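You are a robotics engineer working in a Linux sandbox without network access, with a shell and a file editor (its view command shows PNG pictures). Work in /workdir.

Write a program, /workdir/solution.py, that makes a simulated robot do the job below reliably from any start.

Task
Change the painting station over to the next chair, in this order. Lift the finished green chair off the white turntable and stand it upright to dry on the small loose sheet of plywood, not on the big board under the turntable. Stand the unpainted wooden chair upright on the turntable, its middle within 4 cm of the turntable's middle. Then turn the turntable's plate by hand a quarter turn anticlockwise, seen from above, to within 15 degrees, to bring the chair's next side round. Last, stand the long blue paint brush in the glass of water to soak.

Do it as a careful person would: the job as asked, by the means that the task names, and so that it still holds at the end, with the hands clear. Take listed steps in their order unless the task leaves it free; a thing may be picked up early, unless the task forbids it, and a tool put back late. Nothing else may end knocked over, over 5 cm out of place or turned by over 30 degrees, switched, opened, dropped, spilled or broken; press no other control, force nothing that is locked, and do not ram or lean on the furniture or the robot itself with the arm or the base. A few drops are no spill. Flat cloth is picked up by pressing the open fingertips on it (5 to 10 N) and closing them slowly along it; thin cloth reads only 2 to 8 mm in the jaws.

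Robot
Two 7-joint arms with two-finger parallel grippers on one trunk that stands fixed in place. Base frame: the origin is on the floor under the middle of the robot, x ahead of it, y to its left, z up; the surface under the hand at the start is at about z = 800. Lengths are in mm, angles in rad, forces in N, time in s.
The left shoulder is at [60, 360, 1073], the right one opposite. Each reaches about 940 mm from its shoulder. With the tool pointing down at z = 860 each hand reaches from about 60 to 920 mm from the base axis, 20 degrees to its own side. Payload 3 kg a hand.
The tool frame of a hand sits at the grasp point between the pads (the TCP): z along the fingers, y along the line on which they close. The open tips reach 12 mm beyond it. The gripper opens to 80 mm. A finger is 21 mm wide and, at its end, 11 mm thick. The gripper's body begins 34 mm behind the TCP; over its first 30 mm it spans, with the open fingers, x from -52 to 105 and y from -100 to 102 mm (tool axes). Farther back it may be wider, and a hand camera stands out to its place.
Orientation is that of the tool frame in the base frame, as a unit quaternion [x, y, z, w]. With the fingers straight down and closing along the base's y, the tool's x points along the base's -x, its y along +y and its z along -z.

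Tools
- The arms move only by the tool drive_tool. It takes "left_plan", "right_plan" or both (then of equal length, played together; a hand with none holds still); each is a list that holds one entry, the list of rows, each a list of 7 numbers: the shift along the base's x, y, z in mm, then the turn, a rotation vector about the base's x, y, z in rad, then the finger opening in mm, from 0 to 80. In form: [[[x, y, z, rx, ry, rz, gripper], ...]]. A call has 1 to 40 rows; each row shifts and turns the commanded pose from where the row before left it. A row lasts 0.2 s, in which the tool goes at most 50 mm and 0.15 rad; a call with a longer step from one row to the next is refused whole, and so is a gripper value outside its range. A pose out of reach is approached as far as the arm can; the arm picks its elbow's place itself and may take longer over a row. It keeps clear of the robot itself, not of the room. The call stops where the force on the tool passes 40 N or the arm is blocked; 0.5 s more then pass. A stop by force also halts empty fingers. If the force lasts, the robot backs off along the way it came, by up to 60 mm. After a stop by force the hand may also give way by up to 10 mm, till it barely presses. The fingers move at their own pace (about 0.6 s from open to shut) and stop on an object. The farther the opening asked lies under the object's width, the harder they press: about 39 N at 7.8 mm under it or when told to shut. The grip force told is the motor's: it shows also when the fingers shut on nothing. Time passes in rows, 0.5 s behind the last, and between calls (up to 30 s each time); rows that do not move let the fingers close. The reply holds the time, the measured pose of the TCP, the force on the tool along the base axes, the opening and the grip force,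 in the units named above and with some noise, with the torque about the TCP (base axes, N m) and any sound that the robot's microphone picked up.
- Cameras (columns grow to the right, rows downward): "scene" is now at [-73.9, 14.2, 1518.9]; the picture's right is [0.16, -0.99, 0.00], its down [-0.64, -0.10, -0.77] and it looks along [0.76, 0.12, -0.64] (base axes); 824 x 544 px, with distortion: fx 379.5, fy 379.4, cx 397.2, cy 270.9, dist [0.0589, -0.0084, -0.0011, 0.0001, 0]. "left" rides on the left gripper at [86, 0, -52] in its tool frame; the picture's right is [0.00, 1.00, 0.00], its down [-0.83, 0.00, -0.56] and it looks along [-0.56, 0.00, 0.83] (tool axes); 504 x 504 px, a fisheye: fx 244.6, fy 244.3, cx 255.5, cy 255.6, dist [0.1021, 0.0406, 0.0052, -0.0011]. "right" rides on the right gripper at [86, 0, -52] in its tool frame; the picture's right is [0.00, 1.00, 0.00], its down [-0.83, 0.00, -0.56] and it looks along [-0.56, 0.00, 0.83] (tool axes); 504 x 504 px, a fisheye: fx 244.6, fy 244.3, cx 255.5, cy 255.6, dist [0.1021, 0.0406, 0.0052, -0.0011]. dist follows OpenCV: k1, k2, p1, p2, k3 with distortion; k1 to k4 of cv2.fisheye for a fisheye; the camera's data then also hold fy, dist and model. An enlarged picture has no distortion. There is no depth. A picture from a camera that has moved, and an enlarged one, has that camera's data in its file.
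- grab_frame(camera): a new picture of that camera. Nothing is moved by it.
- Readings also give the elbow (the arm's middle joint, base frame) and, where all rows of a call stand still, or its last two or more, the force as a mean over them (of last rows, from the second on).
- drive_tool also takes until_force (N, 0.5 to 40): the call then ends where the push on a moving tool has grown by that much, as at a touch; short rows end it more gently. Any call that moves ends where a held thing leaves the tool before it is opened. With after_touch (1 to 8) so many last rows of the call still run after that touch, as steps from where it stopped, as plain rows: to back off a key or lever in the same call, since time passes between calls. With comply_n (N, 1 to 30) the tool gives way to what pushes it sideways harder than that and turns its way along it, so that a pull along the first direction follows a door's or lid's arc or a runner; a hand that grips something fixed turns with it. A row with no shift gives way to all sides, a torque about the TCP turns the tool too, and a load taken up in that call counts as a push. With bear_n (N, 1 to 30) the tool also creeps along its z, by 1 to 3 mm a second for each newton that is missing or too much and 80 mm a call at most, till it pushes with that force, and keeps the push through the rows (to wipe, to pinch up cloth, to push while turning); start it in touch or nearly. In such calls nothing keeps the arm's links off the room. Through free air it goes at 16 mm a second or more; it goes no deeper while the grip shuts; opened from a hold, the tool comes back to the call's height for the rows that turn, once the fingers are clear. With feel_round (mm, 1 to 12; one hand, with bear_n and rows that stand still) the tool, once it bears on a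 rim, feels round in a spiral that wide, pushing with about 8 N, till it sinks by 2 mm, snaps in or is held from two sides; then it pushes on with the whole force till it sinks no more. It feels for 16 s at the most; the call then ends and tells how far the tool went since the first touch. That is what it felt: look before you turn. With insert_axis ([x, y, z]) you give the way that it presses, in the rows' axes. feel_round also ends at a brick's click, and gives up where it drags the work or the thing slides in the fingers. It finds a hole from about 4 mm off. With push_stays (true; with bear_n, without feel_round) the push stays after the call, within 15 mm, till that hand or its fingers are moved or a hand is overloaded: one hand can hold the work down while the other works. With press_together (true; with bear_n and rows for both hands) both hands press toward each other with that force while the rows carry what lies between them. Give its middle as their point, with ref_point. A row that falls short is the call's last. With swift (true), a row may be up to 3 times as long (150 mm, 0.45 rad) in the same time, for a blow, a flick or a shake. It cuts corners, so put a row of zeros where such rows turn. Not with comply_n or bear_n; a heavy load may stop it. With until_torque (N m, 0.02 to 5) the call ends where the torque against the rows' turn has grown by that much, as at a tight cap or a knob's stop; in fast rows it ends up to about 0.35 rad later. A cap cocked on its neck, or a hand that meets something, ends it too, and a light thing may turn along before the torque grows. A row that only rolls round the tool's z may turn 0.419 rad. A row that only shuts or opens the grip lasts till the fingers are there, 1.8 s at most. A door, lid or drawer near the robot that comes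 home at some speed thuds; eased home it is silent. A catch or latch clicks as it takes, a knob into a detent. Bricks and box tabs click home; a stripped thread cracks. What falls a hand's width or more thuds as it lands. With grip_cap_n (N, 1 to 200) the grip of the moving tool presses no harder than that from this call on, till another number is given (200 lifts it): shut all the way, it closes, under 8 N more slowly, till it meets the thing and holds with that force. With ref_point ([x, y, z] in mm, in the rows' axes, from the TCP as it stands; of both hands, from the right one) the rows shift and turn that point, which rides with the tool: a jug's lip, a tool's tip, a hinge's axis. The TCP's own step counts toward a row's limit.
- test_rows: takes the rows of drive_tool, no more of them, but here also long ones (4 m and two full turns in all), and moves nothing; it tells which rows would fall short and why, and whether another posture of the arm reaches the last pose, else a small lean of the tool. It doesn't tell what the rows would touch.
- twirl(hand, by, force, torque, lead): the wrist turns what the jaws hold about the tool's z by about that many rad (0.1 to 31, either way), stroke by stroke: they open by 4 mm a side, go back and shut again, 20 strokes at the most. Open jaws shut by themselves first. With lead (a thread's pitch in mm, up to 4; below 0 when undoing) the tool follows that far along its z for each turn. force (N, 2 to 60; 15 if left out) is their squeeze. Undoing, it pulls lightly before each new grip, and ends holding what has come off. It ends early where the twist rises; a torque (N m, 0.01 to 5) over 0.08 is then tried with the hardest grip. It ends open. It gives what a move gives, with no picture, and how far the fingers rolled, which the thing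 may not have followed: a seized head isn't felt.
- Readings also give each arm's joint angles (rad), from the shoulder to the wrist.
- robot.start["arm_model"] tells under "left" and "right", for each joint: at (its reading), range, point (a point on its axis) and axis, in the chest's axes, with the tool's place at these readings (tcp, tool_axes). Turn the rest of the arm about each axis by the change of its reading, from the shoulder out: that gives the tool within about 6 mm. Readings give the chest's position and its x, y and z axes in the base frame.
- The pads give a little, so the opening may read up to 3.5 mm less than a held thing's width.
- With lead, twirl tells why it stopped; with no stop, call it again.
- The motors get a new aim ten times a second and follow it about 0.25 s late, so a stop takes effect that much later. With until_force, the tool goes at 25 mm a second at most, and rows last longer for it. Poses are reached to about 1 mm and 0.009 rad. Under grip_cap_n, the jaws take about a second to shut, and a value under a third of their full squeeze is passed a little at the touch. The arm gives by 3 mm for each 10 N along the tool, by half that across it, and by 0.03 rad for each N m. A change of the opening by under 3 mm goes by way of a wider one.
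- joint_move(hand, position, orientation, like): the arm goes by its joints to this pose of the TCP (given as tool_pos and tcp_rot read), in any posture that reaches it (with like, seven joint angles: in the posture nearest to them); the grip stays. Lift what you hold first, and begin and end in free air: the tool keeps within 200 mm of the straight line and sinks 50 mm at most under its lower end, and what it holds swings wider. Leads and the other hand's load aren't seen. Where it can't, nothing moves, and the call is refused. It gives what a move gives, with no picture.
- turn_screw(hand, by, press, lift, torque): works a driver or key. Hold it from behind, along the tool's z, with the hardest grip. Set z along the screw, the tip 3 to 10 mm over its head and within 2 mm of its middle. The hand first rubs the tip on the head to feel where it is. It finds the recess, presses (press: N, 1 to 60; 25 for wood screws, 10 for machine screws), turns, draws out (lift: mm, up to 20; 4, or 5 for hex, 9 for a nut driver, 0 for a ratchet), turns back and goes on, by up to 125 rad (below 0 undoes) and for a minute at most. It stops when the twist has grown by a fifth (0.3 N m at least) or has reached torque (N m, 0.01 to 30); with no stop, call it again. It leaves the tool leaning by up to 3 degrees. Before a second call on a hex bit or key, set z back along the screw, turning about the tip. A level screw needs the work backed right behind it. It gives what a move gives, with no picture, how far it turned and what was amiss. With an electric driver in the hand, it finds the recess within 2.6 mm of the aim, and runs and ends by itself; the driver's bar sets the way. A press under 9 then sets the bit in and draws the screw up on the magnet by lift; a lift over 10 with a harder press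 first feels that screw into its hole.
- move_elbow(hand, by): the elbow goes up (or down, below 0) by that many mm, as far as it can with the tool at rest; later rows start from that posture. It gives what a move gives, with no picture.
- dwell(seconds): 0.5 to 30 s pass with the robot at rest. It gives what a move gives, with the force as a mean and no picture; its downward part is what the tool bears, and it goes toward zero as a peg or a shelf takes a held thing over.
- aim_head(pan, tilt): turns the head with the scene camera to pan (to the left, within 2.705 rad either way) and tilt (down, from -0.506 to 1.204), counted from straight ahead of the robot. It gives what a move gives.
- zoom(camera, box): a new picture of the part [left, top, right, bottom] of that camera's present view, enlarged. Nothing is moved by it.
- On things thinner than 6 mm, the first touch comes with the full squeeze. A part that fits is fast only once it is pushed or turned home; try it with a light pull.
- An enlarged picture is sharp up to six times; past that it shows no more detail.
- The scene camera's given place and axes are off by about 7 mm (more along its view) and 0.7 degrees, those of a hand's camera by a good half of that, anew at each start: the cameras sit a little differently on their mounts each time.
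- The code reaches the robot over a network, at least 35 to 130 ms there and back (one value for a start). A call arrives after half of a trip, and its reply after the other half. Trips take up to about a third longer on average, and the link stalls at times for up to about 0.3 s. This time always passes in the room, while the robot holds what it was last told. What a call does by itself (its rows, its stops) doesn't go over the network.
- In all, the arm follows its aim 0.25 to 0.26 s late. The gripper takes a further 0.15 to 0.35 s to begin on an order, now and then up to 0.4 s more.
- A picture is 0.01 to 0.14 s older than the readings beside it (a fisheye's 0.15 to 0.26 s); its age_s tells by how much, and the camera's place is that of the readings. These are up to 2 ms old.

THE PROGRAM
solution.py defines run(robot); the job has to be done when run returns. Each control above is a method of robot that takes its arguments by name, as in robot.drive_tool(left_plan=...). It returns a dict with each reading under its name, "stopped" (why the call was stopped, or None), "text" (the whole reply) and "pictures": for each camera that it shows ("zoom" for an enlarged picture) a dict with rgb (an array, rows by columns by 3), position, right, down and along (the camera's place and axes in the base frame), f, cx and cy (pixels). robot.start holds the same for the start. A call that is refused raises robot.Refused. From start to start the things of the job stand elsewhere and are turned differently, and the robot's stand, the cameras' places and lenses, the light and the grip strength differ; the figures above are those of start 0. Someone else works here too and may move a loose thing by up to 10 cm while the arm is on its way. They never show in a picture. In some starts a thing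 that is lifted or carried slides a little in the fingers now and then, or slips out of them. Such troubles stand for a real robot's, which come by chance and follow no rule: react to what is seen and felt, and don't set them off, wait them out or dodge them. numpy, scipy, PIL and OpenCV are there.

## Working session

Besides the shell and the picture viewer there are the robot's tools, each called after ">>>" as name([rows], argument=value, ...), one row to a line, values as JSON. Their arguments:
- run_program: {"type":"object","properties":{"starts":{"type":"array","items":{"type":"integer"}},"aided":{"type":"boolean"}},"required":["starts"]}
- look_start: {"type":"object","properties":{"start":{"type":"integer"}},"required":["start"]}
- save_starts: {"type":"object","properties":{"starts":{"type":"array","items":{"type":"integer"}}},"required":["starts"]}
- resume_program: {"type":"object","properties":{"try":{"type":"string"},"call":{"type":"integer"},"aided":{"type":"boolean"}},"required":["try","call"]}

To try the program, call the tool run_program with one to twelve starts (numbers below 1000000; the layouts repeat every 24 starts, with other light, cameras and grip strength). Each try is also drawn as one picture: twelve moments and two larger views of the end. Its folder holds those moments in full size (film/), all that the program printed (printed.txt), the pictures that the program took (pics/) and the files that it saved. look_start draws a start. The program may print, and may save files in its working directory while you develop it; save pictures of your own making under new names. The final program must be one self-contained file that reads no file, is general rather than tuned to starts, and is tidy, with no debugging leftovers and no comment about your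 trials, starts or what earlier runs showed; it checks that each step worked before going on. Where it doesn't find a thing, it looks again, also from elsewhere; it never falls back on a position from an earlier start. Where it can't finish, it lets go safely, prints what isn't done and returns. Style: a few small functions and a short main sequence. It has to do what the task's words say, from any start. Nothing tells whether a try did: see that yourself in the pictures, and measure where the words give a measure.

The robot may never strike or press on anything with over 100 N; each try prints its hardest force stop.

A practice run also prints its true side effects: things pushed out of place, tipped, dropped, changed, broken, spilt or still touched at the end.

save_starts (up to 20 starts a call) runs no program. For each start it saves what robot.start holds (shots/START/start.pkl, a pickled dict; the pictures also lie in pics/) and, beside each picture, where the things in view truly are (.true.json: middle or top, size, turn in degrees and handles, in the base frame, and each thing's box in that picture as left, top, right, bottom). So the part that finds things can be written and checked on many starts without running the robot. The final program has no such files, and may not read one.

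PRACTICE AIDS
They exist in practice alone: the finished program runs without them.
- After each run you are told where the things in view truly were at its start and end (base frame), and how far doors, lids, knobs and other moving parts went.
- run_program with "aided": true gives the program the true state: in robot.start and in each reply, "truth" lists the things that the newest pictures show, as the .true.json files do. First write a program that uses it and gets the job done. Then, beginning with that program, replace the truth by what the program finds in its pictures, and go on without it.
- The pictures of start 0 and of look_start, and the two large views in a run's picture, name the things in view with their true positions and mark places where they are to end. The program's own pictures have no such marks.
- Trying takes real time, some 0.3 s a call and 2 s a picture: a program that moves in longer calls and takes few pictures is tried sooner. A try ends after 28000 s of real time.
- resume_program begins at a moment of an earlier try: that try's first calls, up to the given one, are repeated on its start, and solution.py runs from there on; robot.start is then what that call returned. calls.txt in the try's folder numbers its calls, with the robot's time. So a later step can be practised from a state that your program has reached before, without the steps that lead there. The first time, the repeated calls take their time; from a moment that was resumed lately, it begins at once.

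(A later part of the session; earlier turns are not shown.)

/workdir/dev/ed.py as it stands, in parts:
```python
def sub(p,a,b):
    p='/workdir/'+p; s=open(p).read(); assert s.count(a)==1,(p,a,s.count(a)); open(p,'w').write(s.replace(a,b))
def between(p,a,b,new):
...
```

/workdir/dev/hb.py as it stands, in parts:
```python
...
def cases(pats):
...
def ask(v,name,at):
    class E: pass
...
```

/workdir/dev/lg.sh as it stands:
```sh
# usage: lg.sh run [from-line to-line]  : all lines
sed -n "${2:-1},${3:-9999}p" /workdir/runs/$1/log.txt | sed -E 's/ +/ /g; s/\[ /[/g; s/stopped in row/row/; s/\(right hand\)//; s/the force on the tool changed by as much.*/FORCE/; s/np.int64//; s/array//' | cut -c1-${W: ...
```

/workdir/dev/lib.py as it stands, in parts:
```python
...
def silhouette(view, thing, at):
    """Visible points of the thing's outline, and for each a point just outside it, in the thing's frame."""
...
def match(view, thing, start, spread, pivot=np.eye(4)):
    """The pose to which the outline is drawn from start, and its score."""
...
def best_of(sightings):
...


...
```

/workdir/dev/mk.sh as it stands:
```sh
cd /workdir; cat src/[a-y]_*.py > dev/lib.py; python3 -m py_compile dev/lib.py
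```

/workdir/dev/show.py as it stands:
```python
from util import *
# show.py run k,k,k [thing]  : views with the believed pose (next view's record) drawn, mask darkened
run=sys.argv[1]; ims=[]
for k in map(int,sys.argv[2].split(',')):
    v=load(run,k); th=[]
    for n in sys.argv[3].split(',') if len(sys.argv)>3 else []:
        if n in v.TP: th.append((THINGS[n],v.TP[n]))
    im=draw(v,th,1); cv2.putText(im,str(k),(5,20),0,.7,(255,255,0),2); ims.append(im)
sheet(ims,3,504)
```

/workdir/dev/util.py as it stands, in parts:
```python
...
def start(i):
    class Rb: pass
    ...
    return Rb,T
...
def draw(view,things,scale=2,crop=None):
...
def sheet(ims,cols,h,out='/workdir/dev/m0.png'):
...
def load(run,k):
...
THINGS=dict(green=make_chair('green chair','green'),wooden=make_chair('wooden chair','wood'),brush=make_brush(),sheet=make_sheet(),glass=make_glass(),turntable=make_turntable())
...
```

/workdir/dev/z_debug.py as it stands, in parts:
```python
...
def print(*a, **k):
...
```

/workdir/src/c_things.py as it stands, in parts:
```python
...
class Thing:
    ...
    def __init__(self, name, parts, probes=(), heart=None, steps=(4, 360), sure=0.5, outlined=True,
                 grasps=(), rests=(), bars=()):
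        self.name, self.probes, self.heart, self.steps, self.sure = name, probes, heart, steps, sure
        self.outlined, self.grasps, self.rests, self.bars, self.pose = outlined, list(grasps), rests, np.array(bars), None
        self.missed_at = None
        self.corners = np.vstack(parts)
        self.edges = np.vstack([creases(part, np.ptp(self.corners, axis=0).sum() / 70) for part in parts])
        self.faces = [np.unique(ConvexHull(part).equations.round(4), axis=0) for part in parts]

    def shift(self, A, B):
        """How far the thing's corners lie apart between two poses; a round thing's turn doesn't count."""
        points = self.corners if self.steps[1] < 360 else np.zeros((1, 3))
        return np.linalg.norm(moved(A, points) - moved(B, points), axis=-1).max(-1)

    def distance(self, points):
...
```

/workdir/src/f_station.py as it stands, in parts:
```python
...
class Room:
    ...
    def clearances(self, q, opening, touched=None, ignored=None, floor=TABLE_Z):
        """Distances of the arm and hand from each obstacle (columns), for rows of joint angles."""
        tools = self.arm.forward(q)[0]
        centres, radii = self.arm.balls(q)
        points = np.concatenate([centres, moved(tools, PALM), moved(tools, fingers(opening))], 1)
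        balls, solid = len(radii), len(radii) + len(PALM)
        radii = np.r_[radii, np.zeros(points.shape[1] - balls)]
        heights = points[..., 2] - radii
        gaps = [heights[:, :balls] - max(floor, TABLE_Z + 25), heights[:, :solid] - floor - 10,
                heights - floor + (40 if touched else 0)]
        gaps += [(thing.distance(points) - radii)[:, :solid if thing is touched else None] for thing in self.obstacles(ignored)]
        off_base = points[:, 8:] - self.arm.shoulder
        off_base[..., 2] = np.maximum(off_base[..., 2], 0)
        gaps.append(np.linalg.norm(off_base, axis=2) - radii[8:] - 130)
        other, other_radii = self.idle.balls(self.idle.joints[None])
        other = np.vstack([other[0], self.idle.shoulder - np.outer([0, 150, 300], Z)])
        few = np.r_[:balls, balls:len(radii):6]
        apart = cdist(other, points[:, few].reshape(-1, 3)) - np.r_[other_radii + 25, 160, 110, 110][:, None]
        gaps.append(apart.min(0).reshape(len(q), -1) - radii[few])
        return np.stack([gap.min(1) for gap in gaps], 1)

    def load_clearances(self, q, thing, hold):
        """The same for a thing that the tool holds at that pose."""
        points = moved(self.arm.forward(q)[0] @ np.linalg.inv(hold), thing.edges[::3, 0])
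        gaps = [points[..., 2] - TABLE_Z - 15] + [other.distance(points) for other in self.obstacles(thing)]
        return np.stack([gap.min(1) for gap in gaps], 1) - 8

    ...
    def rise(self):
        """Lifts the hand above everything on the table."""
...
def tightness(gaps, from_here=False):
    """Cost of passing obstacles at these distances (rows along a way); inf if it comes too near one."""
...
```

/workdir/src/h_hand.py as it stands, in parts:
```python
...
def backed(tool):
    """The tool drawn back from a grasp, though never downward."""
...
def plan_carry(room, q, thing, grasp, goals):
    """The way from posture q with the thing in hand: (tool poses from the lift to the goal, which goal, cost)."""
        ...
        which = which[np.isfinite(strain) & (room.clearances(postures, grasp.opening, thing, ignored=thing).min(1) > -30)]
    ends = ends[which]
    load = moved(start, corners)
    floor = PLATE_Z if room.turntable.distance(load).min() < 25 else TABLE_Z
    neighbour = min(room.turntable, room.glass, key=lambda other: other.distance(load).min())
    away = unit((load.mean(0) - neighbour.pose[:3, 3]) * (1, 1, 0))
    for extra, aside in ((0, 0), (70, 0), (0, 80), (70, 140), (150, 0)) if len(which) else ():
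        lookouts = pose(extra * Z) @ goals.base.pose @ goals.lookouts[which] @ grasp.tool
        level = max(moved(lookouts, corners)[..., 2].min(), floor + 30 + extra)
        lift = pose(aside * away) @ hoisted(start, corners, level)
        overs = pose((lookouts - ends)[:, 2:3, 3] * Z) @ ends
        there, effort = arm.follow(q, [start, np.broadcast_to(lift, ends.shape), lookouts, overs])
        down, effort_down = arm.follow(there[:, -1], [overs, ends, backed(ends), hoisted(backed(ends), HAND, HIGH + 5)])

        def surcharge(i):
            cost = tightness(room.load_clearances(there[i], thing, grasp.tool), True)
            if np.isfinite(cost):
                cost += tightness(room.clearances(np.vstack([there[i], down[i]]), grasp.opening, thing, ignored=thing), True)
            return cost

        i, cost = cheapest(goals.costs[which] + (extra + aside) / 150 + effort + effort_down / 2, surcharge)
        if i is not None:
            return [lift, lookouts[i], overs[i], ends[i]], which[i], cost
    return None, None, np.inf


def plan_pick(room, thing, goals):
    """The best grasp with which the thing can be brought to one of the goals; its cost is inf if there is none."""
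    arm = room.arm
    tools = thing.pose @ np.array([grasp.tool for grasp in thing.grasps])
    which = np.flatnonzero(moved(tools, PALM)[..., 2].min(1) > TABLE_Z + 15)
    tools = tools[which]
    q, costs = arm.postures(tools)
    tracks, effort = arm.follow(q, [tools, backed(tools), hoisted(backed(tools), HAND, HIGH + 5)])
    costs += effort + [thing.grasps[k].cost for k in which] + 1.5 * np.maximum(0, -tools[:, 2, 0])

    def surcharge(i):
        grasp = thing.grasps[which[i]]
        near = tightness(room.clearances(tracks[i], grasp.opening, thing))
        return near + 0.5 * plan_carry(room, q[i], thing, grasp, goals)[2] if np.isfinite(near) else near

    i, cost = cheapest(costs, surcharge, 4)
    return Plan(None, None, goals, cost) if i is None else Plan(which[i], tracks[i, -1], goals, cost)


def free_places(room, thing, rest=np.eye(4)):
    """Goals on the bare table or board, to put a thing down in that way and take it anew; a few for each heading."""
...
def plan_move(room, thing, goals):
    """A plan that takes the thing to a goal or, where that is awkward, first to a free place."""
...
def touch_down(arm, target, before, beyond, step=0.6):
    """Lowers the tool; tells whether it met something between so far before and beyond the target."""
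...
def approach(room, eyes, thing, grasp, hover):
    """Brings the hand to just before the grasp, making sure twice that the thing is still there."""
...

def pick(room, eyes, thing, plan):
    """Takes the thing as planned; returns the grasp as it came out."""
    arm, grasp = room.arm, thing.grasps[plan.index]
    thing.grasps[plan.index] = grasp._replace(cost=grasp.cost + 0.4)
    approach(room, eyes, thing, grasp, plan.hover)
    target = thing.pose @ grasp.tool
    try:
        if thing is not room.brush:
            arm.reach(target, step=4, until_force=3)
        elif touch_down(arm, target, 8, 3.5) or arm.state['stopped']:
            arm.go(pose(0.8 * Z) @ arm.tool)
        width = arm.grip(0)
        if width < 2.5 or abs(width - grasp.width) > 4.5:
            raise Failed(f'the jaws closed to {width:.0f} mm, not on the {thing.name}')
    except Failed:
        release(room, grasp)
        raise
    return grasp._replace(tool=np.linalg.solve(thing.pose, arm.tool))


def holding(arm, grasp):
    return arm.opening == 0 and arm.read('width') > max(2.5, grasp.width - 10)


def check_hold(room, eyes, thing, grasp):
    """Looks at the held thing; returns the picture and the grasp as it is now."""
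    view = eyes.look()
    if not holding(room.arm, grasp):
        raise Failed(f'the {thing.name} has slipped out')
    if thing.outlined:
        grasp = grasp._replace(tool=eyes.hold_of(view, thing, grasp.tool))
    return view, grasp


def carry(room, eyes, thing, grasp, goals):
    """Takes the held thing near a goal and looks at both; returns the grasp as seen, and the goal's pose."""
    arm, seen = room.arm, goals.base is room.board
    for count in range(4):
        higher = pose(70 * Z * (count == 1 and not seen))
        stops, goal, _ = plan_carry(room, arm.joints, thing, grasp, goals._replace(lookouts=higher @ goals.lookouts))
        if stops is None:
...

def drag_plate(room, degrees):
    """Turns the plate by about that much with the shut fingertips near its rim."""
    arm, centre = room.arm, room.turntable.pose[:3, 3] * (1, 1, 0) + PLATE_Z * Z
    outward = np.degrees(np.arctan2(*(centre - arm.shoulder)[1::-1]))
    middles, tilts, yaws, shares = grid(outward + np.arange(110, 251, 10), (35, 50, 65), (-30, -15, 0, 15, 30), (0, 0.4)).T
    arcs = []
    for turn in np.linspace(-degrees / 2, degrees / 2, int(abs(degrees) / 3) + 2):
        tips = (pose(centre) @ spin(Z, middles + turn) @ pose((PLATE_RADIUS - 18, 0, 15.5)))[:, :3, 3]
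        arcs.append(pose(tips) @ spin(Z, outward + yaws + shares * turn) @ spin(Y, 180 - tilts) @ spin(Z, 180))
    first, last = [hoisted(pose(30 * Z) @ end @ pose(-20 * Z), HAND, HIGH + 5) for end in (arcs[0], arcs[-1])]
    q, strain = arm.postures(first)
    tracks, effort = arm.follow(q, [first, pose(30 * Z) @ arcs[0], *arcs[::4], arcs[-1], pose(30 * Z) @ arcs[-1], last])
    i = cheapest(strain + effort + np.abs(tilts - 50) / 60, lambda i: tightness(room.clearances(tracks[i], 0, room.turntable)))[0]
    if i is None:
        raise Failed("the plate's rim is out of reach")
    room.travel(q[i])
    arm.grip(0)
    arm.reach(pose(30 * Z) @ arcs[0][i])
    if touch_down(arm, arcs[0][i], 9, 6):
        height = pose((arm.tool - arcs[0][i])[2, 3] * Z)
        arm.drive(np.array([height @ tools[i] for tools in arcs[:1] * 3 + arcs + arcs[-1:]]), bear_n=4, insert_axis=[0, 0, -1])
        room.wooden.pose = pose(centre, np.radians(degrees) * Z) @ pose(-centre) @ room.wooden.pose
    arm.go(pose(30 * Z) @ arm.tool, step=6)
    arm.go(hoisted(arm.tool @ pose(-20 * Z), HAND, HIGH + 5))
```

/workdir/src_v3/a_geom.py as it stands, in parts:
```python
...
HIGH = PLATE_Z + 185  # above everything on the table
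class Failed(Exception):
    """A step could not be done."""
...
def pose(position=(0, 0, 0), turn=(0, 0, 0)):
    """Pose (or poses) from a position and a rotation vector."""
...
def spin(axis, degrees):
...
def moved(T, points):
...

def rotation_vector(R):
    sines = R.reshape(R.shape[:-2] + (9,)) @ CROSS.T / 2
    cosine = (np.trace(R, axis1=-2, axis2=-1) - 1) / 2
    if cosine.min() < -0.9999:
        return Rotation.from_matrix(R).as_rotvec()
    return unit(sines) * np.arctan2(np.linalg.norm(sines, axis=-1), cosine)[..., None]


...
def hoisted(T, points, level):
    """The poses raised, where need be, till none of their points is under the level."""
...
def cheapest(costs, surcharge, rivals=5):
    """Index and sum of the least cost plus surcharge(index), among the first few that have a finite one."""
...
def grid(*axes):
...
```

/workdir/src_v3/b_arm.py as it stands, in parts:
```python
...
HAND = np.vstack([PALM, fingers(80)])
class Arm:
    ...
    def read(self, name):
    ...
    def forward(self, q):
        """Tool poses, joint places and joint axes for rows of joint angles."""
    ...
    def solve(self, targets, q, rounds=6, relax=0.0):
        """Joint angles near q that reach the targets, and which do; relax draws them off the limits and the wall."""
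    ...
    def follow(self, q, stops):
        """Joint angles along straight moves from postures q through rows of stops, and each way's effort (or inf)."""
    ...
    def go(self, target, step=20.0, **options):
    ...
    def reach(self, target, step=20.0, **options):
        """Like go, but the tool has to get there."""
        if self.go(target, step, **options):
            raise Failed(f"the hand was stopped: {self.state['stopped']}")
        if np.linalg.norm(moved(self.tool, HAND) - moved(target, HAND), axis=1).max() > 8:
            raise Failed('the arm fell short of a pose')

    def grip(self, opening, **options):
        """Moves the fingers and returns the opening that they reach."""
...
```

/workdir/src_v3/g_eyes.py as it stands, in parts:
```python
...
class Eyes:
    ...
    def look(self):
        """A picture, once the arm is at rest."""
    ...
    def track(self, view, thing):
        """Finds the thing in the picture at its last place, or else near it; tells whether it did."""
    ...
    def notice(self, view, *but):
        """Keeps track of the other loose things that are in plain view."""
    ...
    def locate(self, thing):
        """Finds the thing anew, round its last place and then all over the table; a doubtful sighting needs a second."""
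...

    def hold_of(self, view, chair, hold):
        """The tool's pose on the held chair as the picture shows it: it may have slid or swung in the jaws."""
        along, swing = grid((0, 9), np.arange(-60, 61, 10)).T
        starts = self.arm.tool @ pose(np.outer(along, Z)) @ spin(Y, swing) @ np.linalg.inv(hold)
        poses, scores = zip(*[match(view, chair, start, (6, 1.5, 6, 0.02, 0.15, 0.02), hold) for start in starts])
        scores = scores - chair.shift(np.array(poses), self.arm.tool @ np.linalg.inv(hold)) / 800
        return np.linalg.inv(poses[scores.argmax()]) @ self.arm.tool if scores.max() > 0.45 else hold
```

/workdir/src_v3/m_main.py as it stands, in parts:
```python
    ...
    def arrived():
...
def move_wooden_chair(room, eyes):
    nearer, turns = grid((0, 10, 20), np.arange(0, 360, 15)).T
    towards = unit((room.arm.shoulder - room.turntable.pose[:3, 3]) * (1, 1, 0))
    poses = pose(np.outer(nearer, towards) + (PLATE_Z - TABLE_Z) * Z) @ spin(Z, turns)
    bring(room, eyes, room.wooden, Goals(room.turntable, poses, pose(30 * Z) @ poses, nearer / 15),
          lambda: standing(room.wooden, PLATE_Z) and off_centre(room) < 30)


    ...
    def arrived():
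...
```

View /workdir/dev/m0.png

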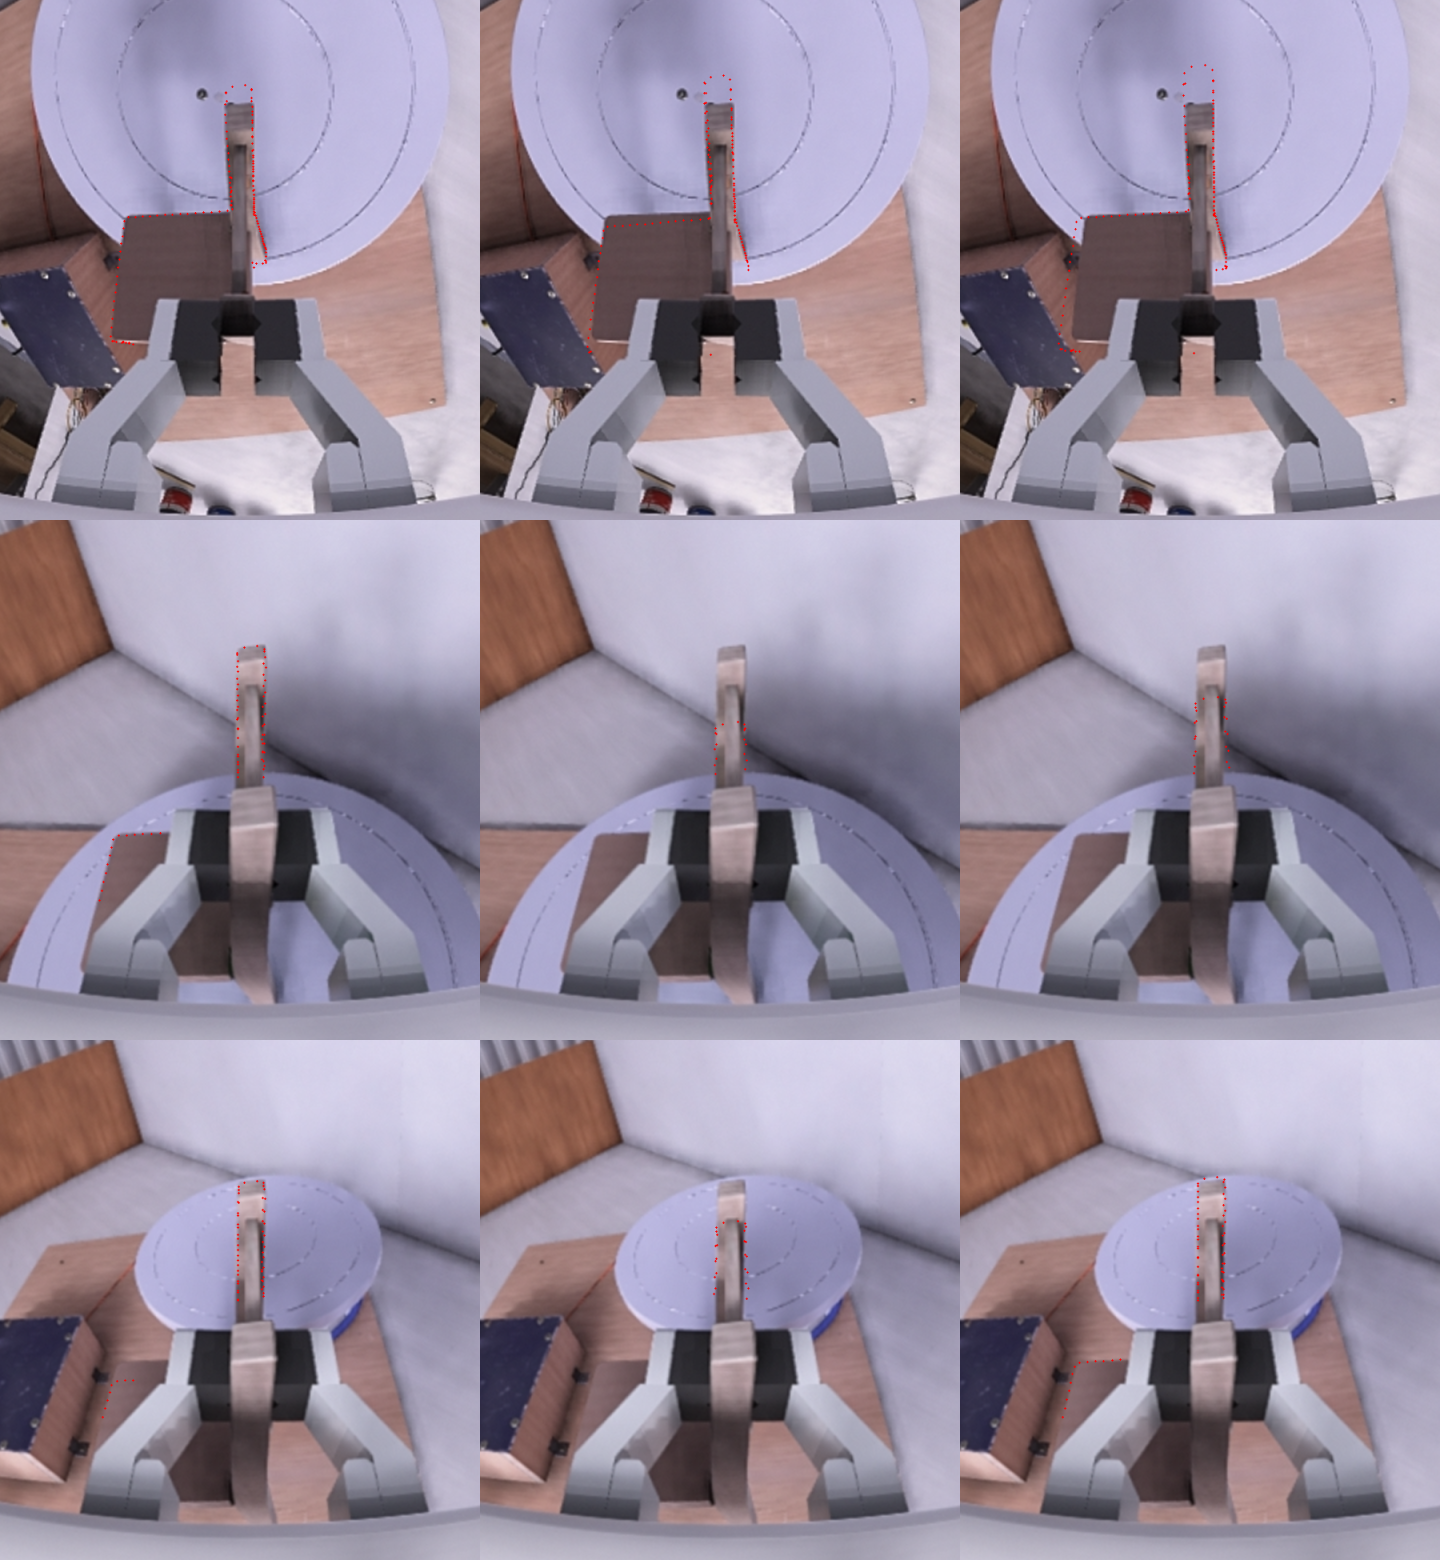

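```bash
cd /workdir/dev; python - <<'E'
from ed import *
between('src/g_eyes.py','    def hold_of',None,'''    def hold_of(self, view, chair, hold):
        """The tool's pose on the held chair as the picture shows it: it may have slid or swung in the jaws."""
        tool, spread = self.arm.tool, (6, 1.5, 6, 0.02, 0.15, 0.02)
        assumed, downward = tool @ np.linalg.inv(hold), -tool[2, :3] * (1, 0, 1)

        def sighting(start):
            at, score = match(view, chair, start, spread, hold)
            shown = min(1, len(silhouette(view, chair, at)[0]) / 60)
            return at, score - 0.25 * (1 - shown) - chair.shift(at, assumed) / 800

        slides, swings = grid((0, 10, 20, 32), np.arange(-50, 51, 10)).T
        best = best_of(map(sighting, tool @ pose(np.outer(slides, downward)) @ spin(Y, swings) @ np.linalg.inv(hold)))
        at, score = best_of([best, sighting(best[0])])
        return np.linalg.solve(at, tool) if score > 0.4 else hold


''')
sub('src/c_things.py','self.missed_at = None','self.missed_at = self.hold = None')
sub('src/f_station.py','''        """The same for a thing that the tool holds at that pose."""
        points = moved(self.arm.forward(q)[0] @ np.linalg.inv(hold), thing.edges[::3, 0])
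''','''        """The same for a thing that the tool holds at that pose; it may slide down in the jaws by sag."""
        points = moved(self.arm.forward(q)[0] @ np.linalg.inv(hold), thing.edges[::3, 0])
        points = np.concatenate([points, points - sag * Z], 1)
''')
sub('src/f_station.py','def load_clearances(self, q, thing, hold):','def load_clearances(self, q, thing, hold, sag):')
sub('src/h_hand.py','floor + 30 + extra','floor + 55 + extra')
between('src/h_hand.py','        there, effort = arm.follow(q, [start','        i, cost = cheapest(goals.costs','''        up, effort_up = arm.follow(q, [start[None], lift[None]])
        if effort_up[0] + tightness(room.load_clearances(up[0], thing, grasp.tool, 0), True) == np.inf:
            continue
        there, effort = arm.follow(up[0, -1], [np.broadcast_to(lift, ends.shape), lookouts, overs])
        down, effort_down = arm.follow(there[:, -1], [overs, ends, backed(ends), hoisted(backed(ends), HAND, HIGH + 5)])

        def surcharge(i):
            cost = tightness(room.load_clearances(there[i], thing, grasp.tool, 22), True)
            if np.isfinite(cost):
                way = np.vstack([up[0], there[i], down[i]])
                cost += tightness(room.clearances(way, grasp.opening, thing, ignored=thing), True)
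            return cost

''')
between('src/h_hand.py','def pick(','def drag_plate','''def pick(room, eyes, thing, plan):
    """Takes the thing as planned, and notes the grasp as it came out."""
    arm, grasp = room.arm, thing.grasps[plan.index]
    thing.grasps[plan.index] = grasp._replace(cost=grasp.cost + 0.4)
    approach(room, eyes, thing, grasp, plan.hover)
    target = thing.pose @ grasp.tool
    try:
        if thing is not room.brush:
            arm.reach(target, step=4, until_force=3)
        elif touch_down(arm, target, 8, 3.5) or arm.state['stopped']:
            arm.go(pose(0.8 * Z) @ arm.tool)
        width = arm.grip(0)
        if width < 2.5 or abs(width - grasp.width) > 4.5:
            raise Failed(f'the jaws closed to {width:.0f} mm, not on the {thing.name}')
    except Failed:
        release(room, grasp.opening)
        raise
    thing.hold = grasp._replace(tool=np.linalg.solve(thing.pose, arm.tool))


def holding(arm, thing):
    """Tells whether the thing is still in the jaws, and brings its pose up to date with the hand's."""
    if thing.hold:
        thing.pose = arm.tool @ np.linalg.inv(thing.hold.tool)
        if arm.read('width') < max(2.5, thing.hold.width - 10):
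            thing.hold = None
    return bool(thing.hold)


def check_hold(room, eyes, thing):
    """Looks how the thing sits in the jaws now; returns the picture."""
    view = eyes.look()
    if thing.outlined:
        thing.hold = thing.hold._replace(tool=eyes.hold_of(view, thing, thing.hold.tool))
    if not holding(room.arm, thing):
        raise Failed(f'the {thing.name} has slipped out')
    return view


def carry(room, eyes, thing, goals):
    """Takes the held thing near a goal and looks at both; returns the goal's pose."""
    arm, seen = room.arm, goals.base is room.board
    for count in range(4):
        higher = pose(70 * Z * (count == 1 and not seen))
        stops, goal, _ = plan_carry(room, arm.joints, thing, thing.hold, goals._replace(lookouts=higher @ goals.lookouts))
        if stops is None:
            continue
        arm.reach(stops[0], step=10)
        arm.reach(stops[1], step=25)
        view = check_hold(room, eyes, thing)
        eyes.notice(view, thing, goals.base)
        seen = goals.base is room.board or eyes.track(view, goals.base) or seen
        place = goals.base.pose @ goals.poses[goal]
        if (seen or count) and apart(place @ thing.hold.tool, stops[3], HAND) < 30:
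            return place
    raise Failed(f'there is no way to set the {thing.name} down')


def put(room, eyes, thing, goals):
    """Sets the held thing down at one of the goals, and lets go of it once it rests there."""
    arm, doubt = room.arm, 16 if thing.outlined else 28
    for _ in range(3 if thing.outlined else 1):
        place = carry(room, eyes, thing, goals)
        end = place @ thing.hold.tool
        arm.reach(pose((arm.tool - end)[2, 3] * Z) @ end)
        rests = touch_down(arm, end, doubt, doubt, step=1.2)
        check_hold(room, eyes, thing)
        if rests and thing.shift(thing.pose, place) < doubt + 6:
            release(room, thing.hold.opening)
            thing.pose, thing.hold = place, None
            return
    raise Failed(f'the {thing.name} did not come to rest where it should')


def release(room, opening):
    room.arm.grip(opening)
    room.arm.go(backed(room.arm.tool), step=10)
    room.rise()


def put_aside(room, eyes, thing):
    """Gets rid of the thing gently if it is still held: on a free place, upright or lying, or else straight below."""
    for rest in [np.eye(4), *thing.rests[:3]]:
        if holding(room.arm, thing):
            with suppress(Failed):
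                put(room, eyes, thing, free_places(room, thing, rest))
    if holding(room.arm, thing):
        room.arm.go(pose(-300 * Z) @ room.arm.tool, step=3, until_force=2.5)
        opening, thing.hold = thing.hold.opening, None
        release(room, opening)


def bring(room, eyes, thing, goals, arrived):
    """Moves the thing to one of the goals, trying again till it is seen to have arrived."""
    for _ in range(12):
        try:
            plan = plan_move(room, thing, goals)
            pick(room, eyes, thing, plan)
            put(room, eyes, thing, plan.goals)
        except Failed as trouble:
            print(f'Trying again: {trouble}')
            put_aside(room, eyes, thing)
        eyes.locate(thing)
        if arrived():
            return
    raise Failed(f'the {thing.name} could not be put in its place')


''')
sub('src/a_geom.py','def rotation_vector','''def apart(A, B, points):
    """How far the points lie apart, at most, between two poses."""
    return np.linalg.norm(moved(A, points) - moved(B, points), axis=-1).max(-1)


def rotation_vector''')
sub('src/b_arm.py','np.linalg.norm(moved(self.tool, HAND) - moved(target, HAND), axis=1).max() > 8','apart(self.tool, target, HAND) > 8')
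sub('src/c_things.py','''        points = self.corners if self.steps[1] < 360 else np.zeros((1, 3))
        return np.linalg.norm(moved(A, points) - moved(B, points), axis=-1).max(-1)
''','''        return apart(A, B, self.corners if self.steps[1] < 360 else np.zeros((1, 3)))
''')
sub('src/f_station.py','''        apart = cdist(''','''        between = cdist(''')
sub('src/f_station.py','gaps.append(apart.min(0)','gaps.append(between.min(0)')
sub('src/m_main.py','pose(30 * Z) @ poses','pose(55 * Z) @ poses')
E
sh mk.sh; (OMP_NUM_THREADS=1 timeout 570 python hb.py 0 009 010 011 012 > /tmp/a0.txt &  OMP_NUM_THREADS=1 timeout 570 python hb.py 1 009 010 011 012 > /tmp/a1.txt; wait); sort /tmp/a0.txt /tmp/a1.txt
```

```text
009_start5 15 wooden old 0 0 new 9 tilt 4 d [ 1. -1. -3.] TRUE [ 3.  1. -2.] 5 toolz -0.3 w 68.9
009_start5 6 green old 35 11 new 31 tilt 9 d [ -9.   4. -13.] TRUE [ -8.   6. -13.] 9 toolz -0.8 w 66.7
010_start24 13 green old 39 10 new 47 tilt 10 d [-15. -12. -25.] TRUE [-17. -13. -24.] 9 toolz -1.0 w 8.3
010_start24 14 green old 15 1 new 14 tilt 0 d [  1.  -1. -14.] TRUE [ -2.  -2. -10.] 1 toolz -0.9 w 8.3
010_start29 6 green old 9 2 new 9 tilt 2 d [-2.  4. -3.] TRUE [-5.  3. -3.] 3 toolz -0.8 w 66.6
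010_start30 12 green old 107 33 new 106 tilt 33 d [-11.  38.  31.] TRUE [-12.  37.  31.] 33 toolz -0.3 w 9.0
010_start42 9 green old 10 1 new 11 tilt 1 d [-4.  1. -9.] TRUE [-2. -3. -6.] 1 toolz -0.9 w 8.7
011_start24 13 wooden old 10 4 new 11 tilt 3 d [ 3.  2. -6.] TRUE [ 2. -0. -6.] 4 toolz -0.4 w 67.0
011_start29 11 wooden old 16 5 new 16 tilt 5 d [-1.  6. -5.] TRUE [-3.  5. -6.] 6 toolz -0.4 w 66.7
011_start42 9 green old 7 0 new 9 tilt 0 d [-4.  2. -7.] TRUE [-4. -1. -7.] 1 toolz -0.9 w 9.1
011_start51 12 wooden old 16 4 new 14 tilt 2 d [ 0.  6. -9.] TRUE [ -3.   5. -11.] 4 toolz -0.3 w 9.4
011_start51 7 green old 13 2 new 13 tilt 1 d [ -1.   6. -10.] TRUE [ -3.   4. -11.] 3 toolz -0.9 w 9.1
011_start70 9 green old 10 0 new 11 tilt 0 d [ -2.   1. -10.] TRUE [-0. -3. -8.] 0 toolz -1.0 w 8.9
012_start103 10 green old 1 0 new 19 tilt 1 d [ -0.  -1. -18.]    toolz 0.2 w 66.7
012_start103 11 green old 1 0 new 19 tilt 7 d [  4.  -1. -10.]    toolz 0.2 w 66.7
012_start103 12 green old 1 0 new 19 tilt 1 d [  1.  -1. -18.]    toolz 0.2 w 66.7
012_start103 13 green old 0 0 new 18 tilt 7 d [ 2. -0. -9.]    toolz 0.2 w 66.7
012_start103 8 green old 9 3 new 21 tilt 1 d [  1.  -0. -20.]    toolz 0.2 w 66.7
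012_start103 9 green old 2 0 new 17 tilt 7 d [ 3.  0. -9.]    toolz 0.2 w 66.7
012_start113 14 wooden old 136 50 new 146 tilt 50 d [-27.  57. -30.]    toolz -1.0 w 7.8
012_start113 15 wooden old 156 55 new 111 tilt 34 d [-16.  45. -37.]    toolz -0.4 w 7.8
012_start114 9 green old 4 1 new 14 tilt 2 d [-6.  5. -8.]    toolz -0.9 w 9.3
012_start115 18 green old 10 2 new 7 tilt 3 d [-0.  1.  3.]    toolz 0.2 w 66.3
012_start115 19 green old 2 0 new 11 tilt 1 d [  2.  -2. -10.]    toolz 0.2 w 66.3
012_start115 38 wooden old 121 53 new 17 tilt 2 d [  3.   1. -15.]    toolz -0.0 w 8.8
012_start115 39 wooden old 120 52 new 24 tilt 3 d [  1.   4. -20.]    toolz 0.0 w 8.9
012_start117 6 green old 9 3 new 9 tilt 3 d [-1. -3. -2.]    toolz -0.9 w 66.9
of 126
of 126
```

```bash
cd /workdir/dev; W=165 sh lg.sh 012_start103 | awk '/PLAN/{f=1} f' | grep -v -E 'joint|track (wood|glass|brush)' | cut -d']' -f2- | sed 's/drive r //; s/until_force/uf/; s/ q .*//'| head -48; cat > t41.py <<'E'
from hb import *
ims=[]
for run,k,name,at,old,ot in cases([sys.argv[1]]):
    if k not in eval(sys.argv[2]): continue
    v=load(run,k); ims+=[draw(v,[(THINGS[name],p)],2)[100:950,150:850] for p in (at,ask(v,name,at))]
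sheet(ims,4,480)
E
python t41.py 012_start103 8,9,12,13
```

```text
 PLAN green chair to plywood sheet ((170), 67, ([0. , -32.7, 127.3]), 'z', [0.9, -0.41, 0.16])
 #27 VIEW 6
 #28 t 93.2 [907. -275.4 1006.9] F [0. 1.3 0. ] w 79.9 
 #30 VIEW 7
 track green chair True 0.77 [1000.7 -320.1 965. ] yaw -116.5 tilt 0.0
 #31 t 99.0 [972.3 -305.8 1007.9] F [0.7 -0.1 0.4] w 79.9 {'uf': 3} 
 #32 t 101.3 [972.4 -305.7 1007.5] F [0.4 -0.3 -0.3] w 66.8 
 pick ok
 #33 t 103.3 [972. -306.2 1037.8] F [-0.3 -0.1 -0.4] w 66.7 
 #34 t 110.3 [286. 64.6 995.8] F [1.4 -0.3 -0.7] w 66.7 
 #36 VIEW 8
 hold green chair shift 8.8 [314.7 68.1 951.6] yaw -82.8 tilt 2.7 assumed [318.1 68.5 953.5] yaw -82.3 tilt 0.2
 track plywood sheet True 0.00 [324.9 68.9 800. ] yaw 112.7 tilt 0.0
 #37 t 115.3 [288.1 65.3 996.2] F [-0.3 0.3 0. ] w 66.7 
 #38 t 118.4 [290.2 64. 954.6] F [-0.6 -0.3 -0.3] w 66.7 {'uf': 3} row 11 : FORCE
 #40 VIEW 9
 hold green chair shift 1.5 [321.2 67.6 911. ] yaw -83.0 tilt 0.3 assumed [320.5 67.6 911.5] yaw -82.4 tilt 0.3
 #41 t 123.8 [291.1 62.6 997.7] F [-0.3 -0.4 -0.2] w 66.7 
 #42 t 124.6 [288.5 65.3 998.2] F [0.5 0. -0.8] w 66.7 
 #44 VIEW 10
 hold green chair shift 1.3 [320. 68.8 954. ] yaw -82.9 tilt 0.3 assumed [319.5 68.8 954.6] yaw -82.3 tilt 0.2
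 track plywood sheet True 0.00 [324.9 68.9 800. ] yaw 112.7 tilt 0.0
 #45 t 129.6 [287.4 64.4 998.1] F [0.3 -0.3 -0.2] w 66.7 
 #46 t 132.8 [287.6 64.1 954.4] F [0.3 0. 0.4] w 66.7 {'uf': 3} row 11 : FORCE
 #48 VIEW 11
 hold green chair shift 1.3 [318.1 67.6 910.5] yaw -82.8 tilt 0.4 assumed [318.8 67.6 910.1] yaw -82.3 tilt 0.4
 #49 t 138.4 [286.9 64.3 997.4] F [-0.3 0.1 -1.2] w 66.7 
 #50 t 139.8 [288.4 73.5 997.9] F [-0.5 0.2 -0.1] w 66.7 
 #52 VIEW 12
 hold green chair shift 1.0 [319.8 69.2 953.9] yaw -97.5 tilt 0.1 assumed [319.1 69.3 954.3] yaw -97.2 tilt 0.2
 track plywood sheet True 0.00 [324.9 68.9 800. ] yaw 112.7 tilt 0.0
 #53 t 145.9 [287.5 73.7 997.9] F [0.2 0. -0.2] w 66.7 
 #54 t 148.7 [287.4 73.9 954.2] F [-0.5 -0.6 1.7] w 66.7 {'uf': 3} 
 #55 t 149.8 [287.4 73.9 954.2] F [-0.3 0.1 -0.1] w 66.7 {'uf': 2.2} row 2 : FORCE
 #57 VIEW 13
 hold green chair shift 0.0 [319.3 69.4 910.4] yaw -97.4 tilt 0.5 assumed [319.3 69.4 910.4] yaw -97.4 tilt 0.5
 #58 t 155.2 [287.4 73.9 954.2] F [-0.3 0.3 -0.7] w 80.2 
 #59 t 157.3 [219.5 79.5 954.2] F [-0.8 -0.1 0.1] w 80.2 
 #60 t 159.3 [219.1 80.2 1142.4] F [-0.3 0.3 0.6] w 80.2 
 put ok
 #65 VIEW 14
 search green chair 150 0.87 [321.7 64.7 894. ] yaw -99.4 tilt 0.0
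 track plywood sheet True 0.96 [325.3 70.1 800. ] yaw 112.7 tilt 0.0
 SAY Done: stand the green chair on the plywood sheet
 PLAN wooden chair to turntable ((25), 8, ([28. , -37.4, 143.8]), 'z', [-0.08, -0.29, -0.95])
 #71 VIEW 15
 #72 t 186.2 [780.8 -393.2 1010.4] F [0.6 0. 0.3] w 44.1 
 #74 VIEW 16
```

View /workdir/dev/m0.png

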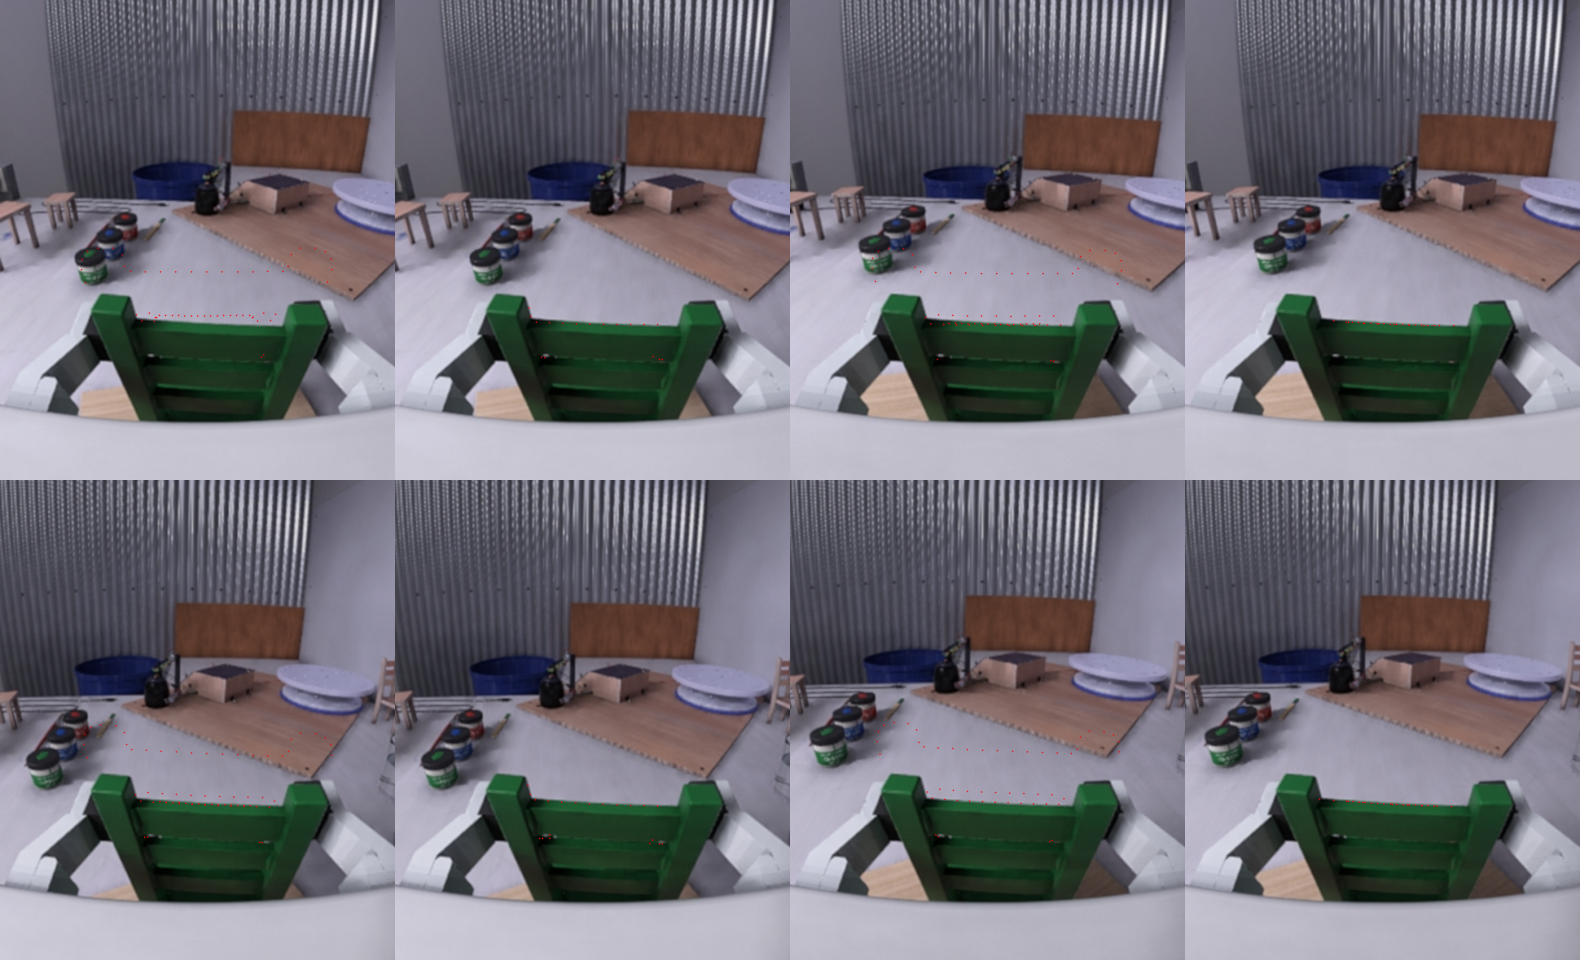

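```bash
cd /workdir/dev; python - <<'E'
from ed import *
sub('src/h_hand.py','''    arm, doubt = room.arm, 16 if thing.outlined else 28
''','''    arm = room.arm
''')
sub('src/h_hand.py','''        rests = touch_down(arm, end, doubt, doubt, step=1.2)
        check_hold(room, eyes, thing)
        if rests and thing.shift(thing.pose, place) < doubt + 6:
''','''        rests = touch_down(arm, end, 30, 24, step=1.2)
        check_hold(room, eyes, thing)
        if rests and thing.shift(pose((place - thing.pose)[2, 3] * Z) @ thing.pose, place) < 28:
''')
E
sh mk.sh; grep -n -E 'VIEW|search wood' ../runs/012_start115/log.txt | sed -n '28,50p' | cut -c1-120; python show.py 012_start115 26,27,28,29,30,31,32,33,34
```

```text
147:[ 681] #112 VIEW 23 q [-0.02, -0.39, 0.1, 2.42, -0.54, 0.73, -1.08]
148:[ 689] search wooden chair 150 0.67 [ 754.  -444.9  833.1] yaw 72.9 tilt 99.4
151:[ 697] #116 VIEW 24 q [0.27, 0.58, -0.0, 1.2, -0.59, 1.47, -2.34]
152:[ 704] search wooden chair 150 0.82 [ 747.1 -443.8  838.6] yaw 72.7 tilt 84.0
154:[ 711] #119 VIEW 25 q [0.17, 0.63, -0.11, 0.89, -0.28, 1.85, -1.58]
155:[ 732] search wooden chair 280 0.76 [ 749.  -443.9  836.1] yaw 72.5 tilt 83.1
162:[ 777] #125 VIEW 26 q [0.2, 0.29, -0.35, 1.7, 0.09, 1.06, 1.71]
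166:[ 782] #128 VIEW 27 q [0.17, 0.46, -0.31, 1.84, 0.16, 0.77, 1.66]
178:[ 798] #137 VIEW 28 q [0.41, 0.19, -0.01, 1.56, -0.11, 1.31, 0.94]
179:[ 818] search wooden chair 150 0.55 [ 706.5 -189.9  846.7] yaw -59.8 tilt 85.1
181:[ 830] #140 VIEW 29 q [0.31, -0.21, 0.08, 2.21, -0.2, 0.76, 0.51]
182:[ 863] search wooden chair 280 0.45 [770.2  21.8 907.4] yaw -126.8 tilt 27.3
186:[ 886] #145 VIEW 30 q [0.51, 0.38, 0.03, 1.32, -0.42, 1.46, -2.07]
187:[ 932] search wooden chair inf 0.49 [ 678.7 -136.4  917.6] yaw 47.3 tilt 16.9
189:[ 949] #148 VIEW 31 q [0.77, 0.81, -0.05, 0.83, -0.77, 1.7, -2.58]
190:[ 990] search wooden chair inf 0.55 [ 734.  -163.1  891.2] yaw -127.5 tilt 13.6
194:[1012] #153 VIEW 32 q [0.0, -0.71, 0.08, 2.68, 0.21, 1.17, -1.59]
195:[1085] search wooden chair inf 0.63 [ 629.4 -191.9  861.9] yaw -132.4 tilt 55.0
198:[1102] #157 VIEW 33 q [0.88, 0.58, 0.18, 1.17, -0.1, 1.54, -3.14]
199:[1151] search wooden chair inf 0.67 [ 669.3 -170.2  840.6] yaw -157.0 tilt 91.4
202:[1169] #161 VIEW 34 q [0.0, 0.66, -0.07, 1.05, 0.39, 1.66, -2.16]
203:[1230] search wooden chair inf 0.76 [ 669.  -163.2  846.5] yaw -134.1 tilt 91.4
211:[1253] #165 VIEW 35 q [0.05, 0.5, 0.34, 1.35, -0.18, 1.33, -3.44]
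```

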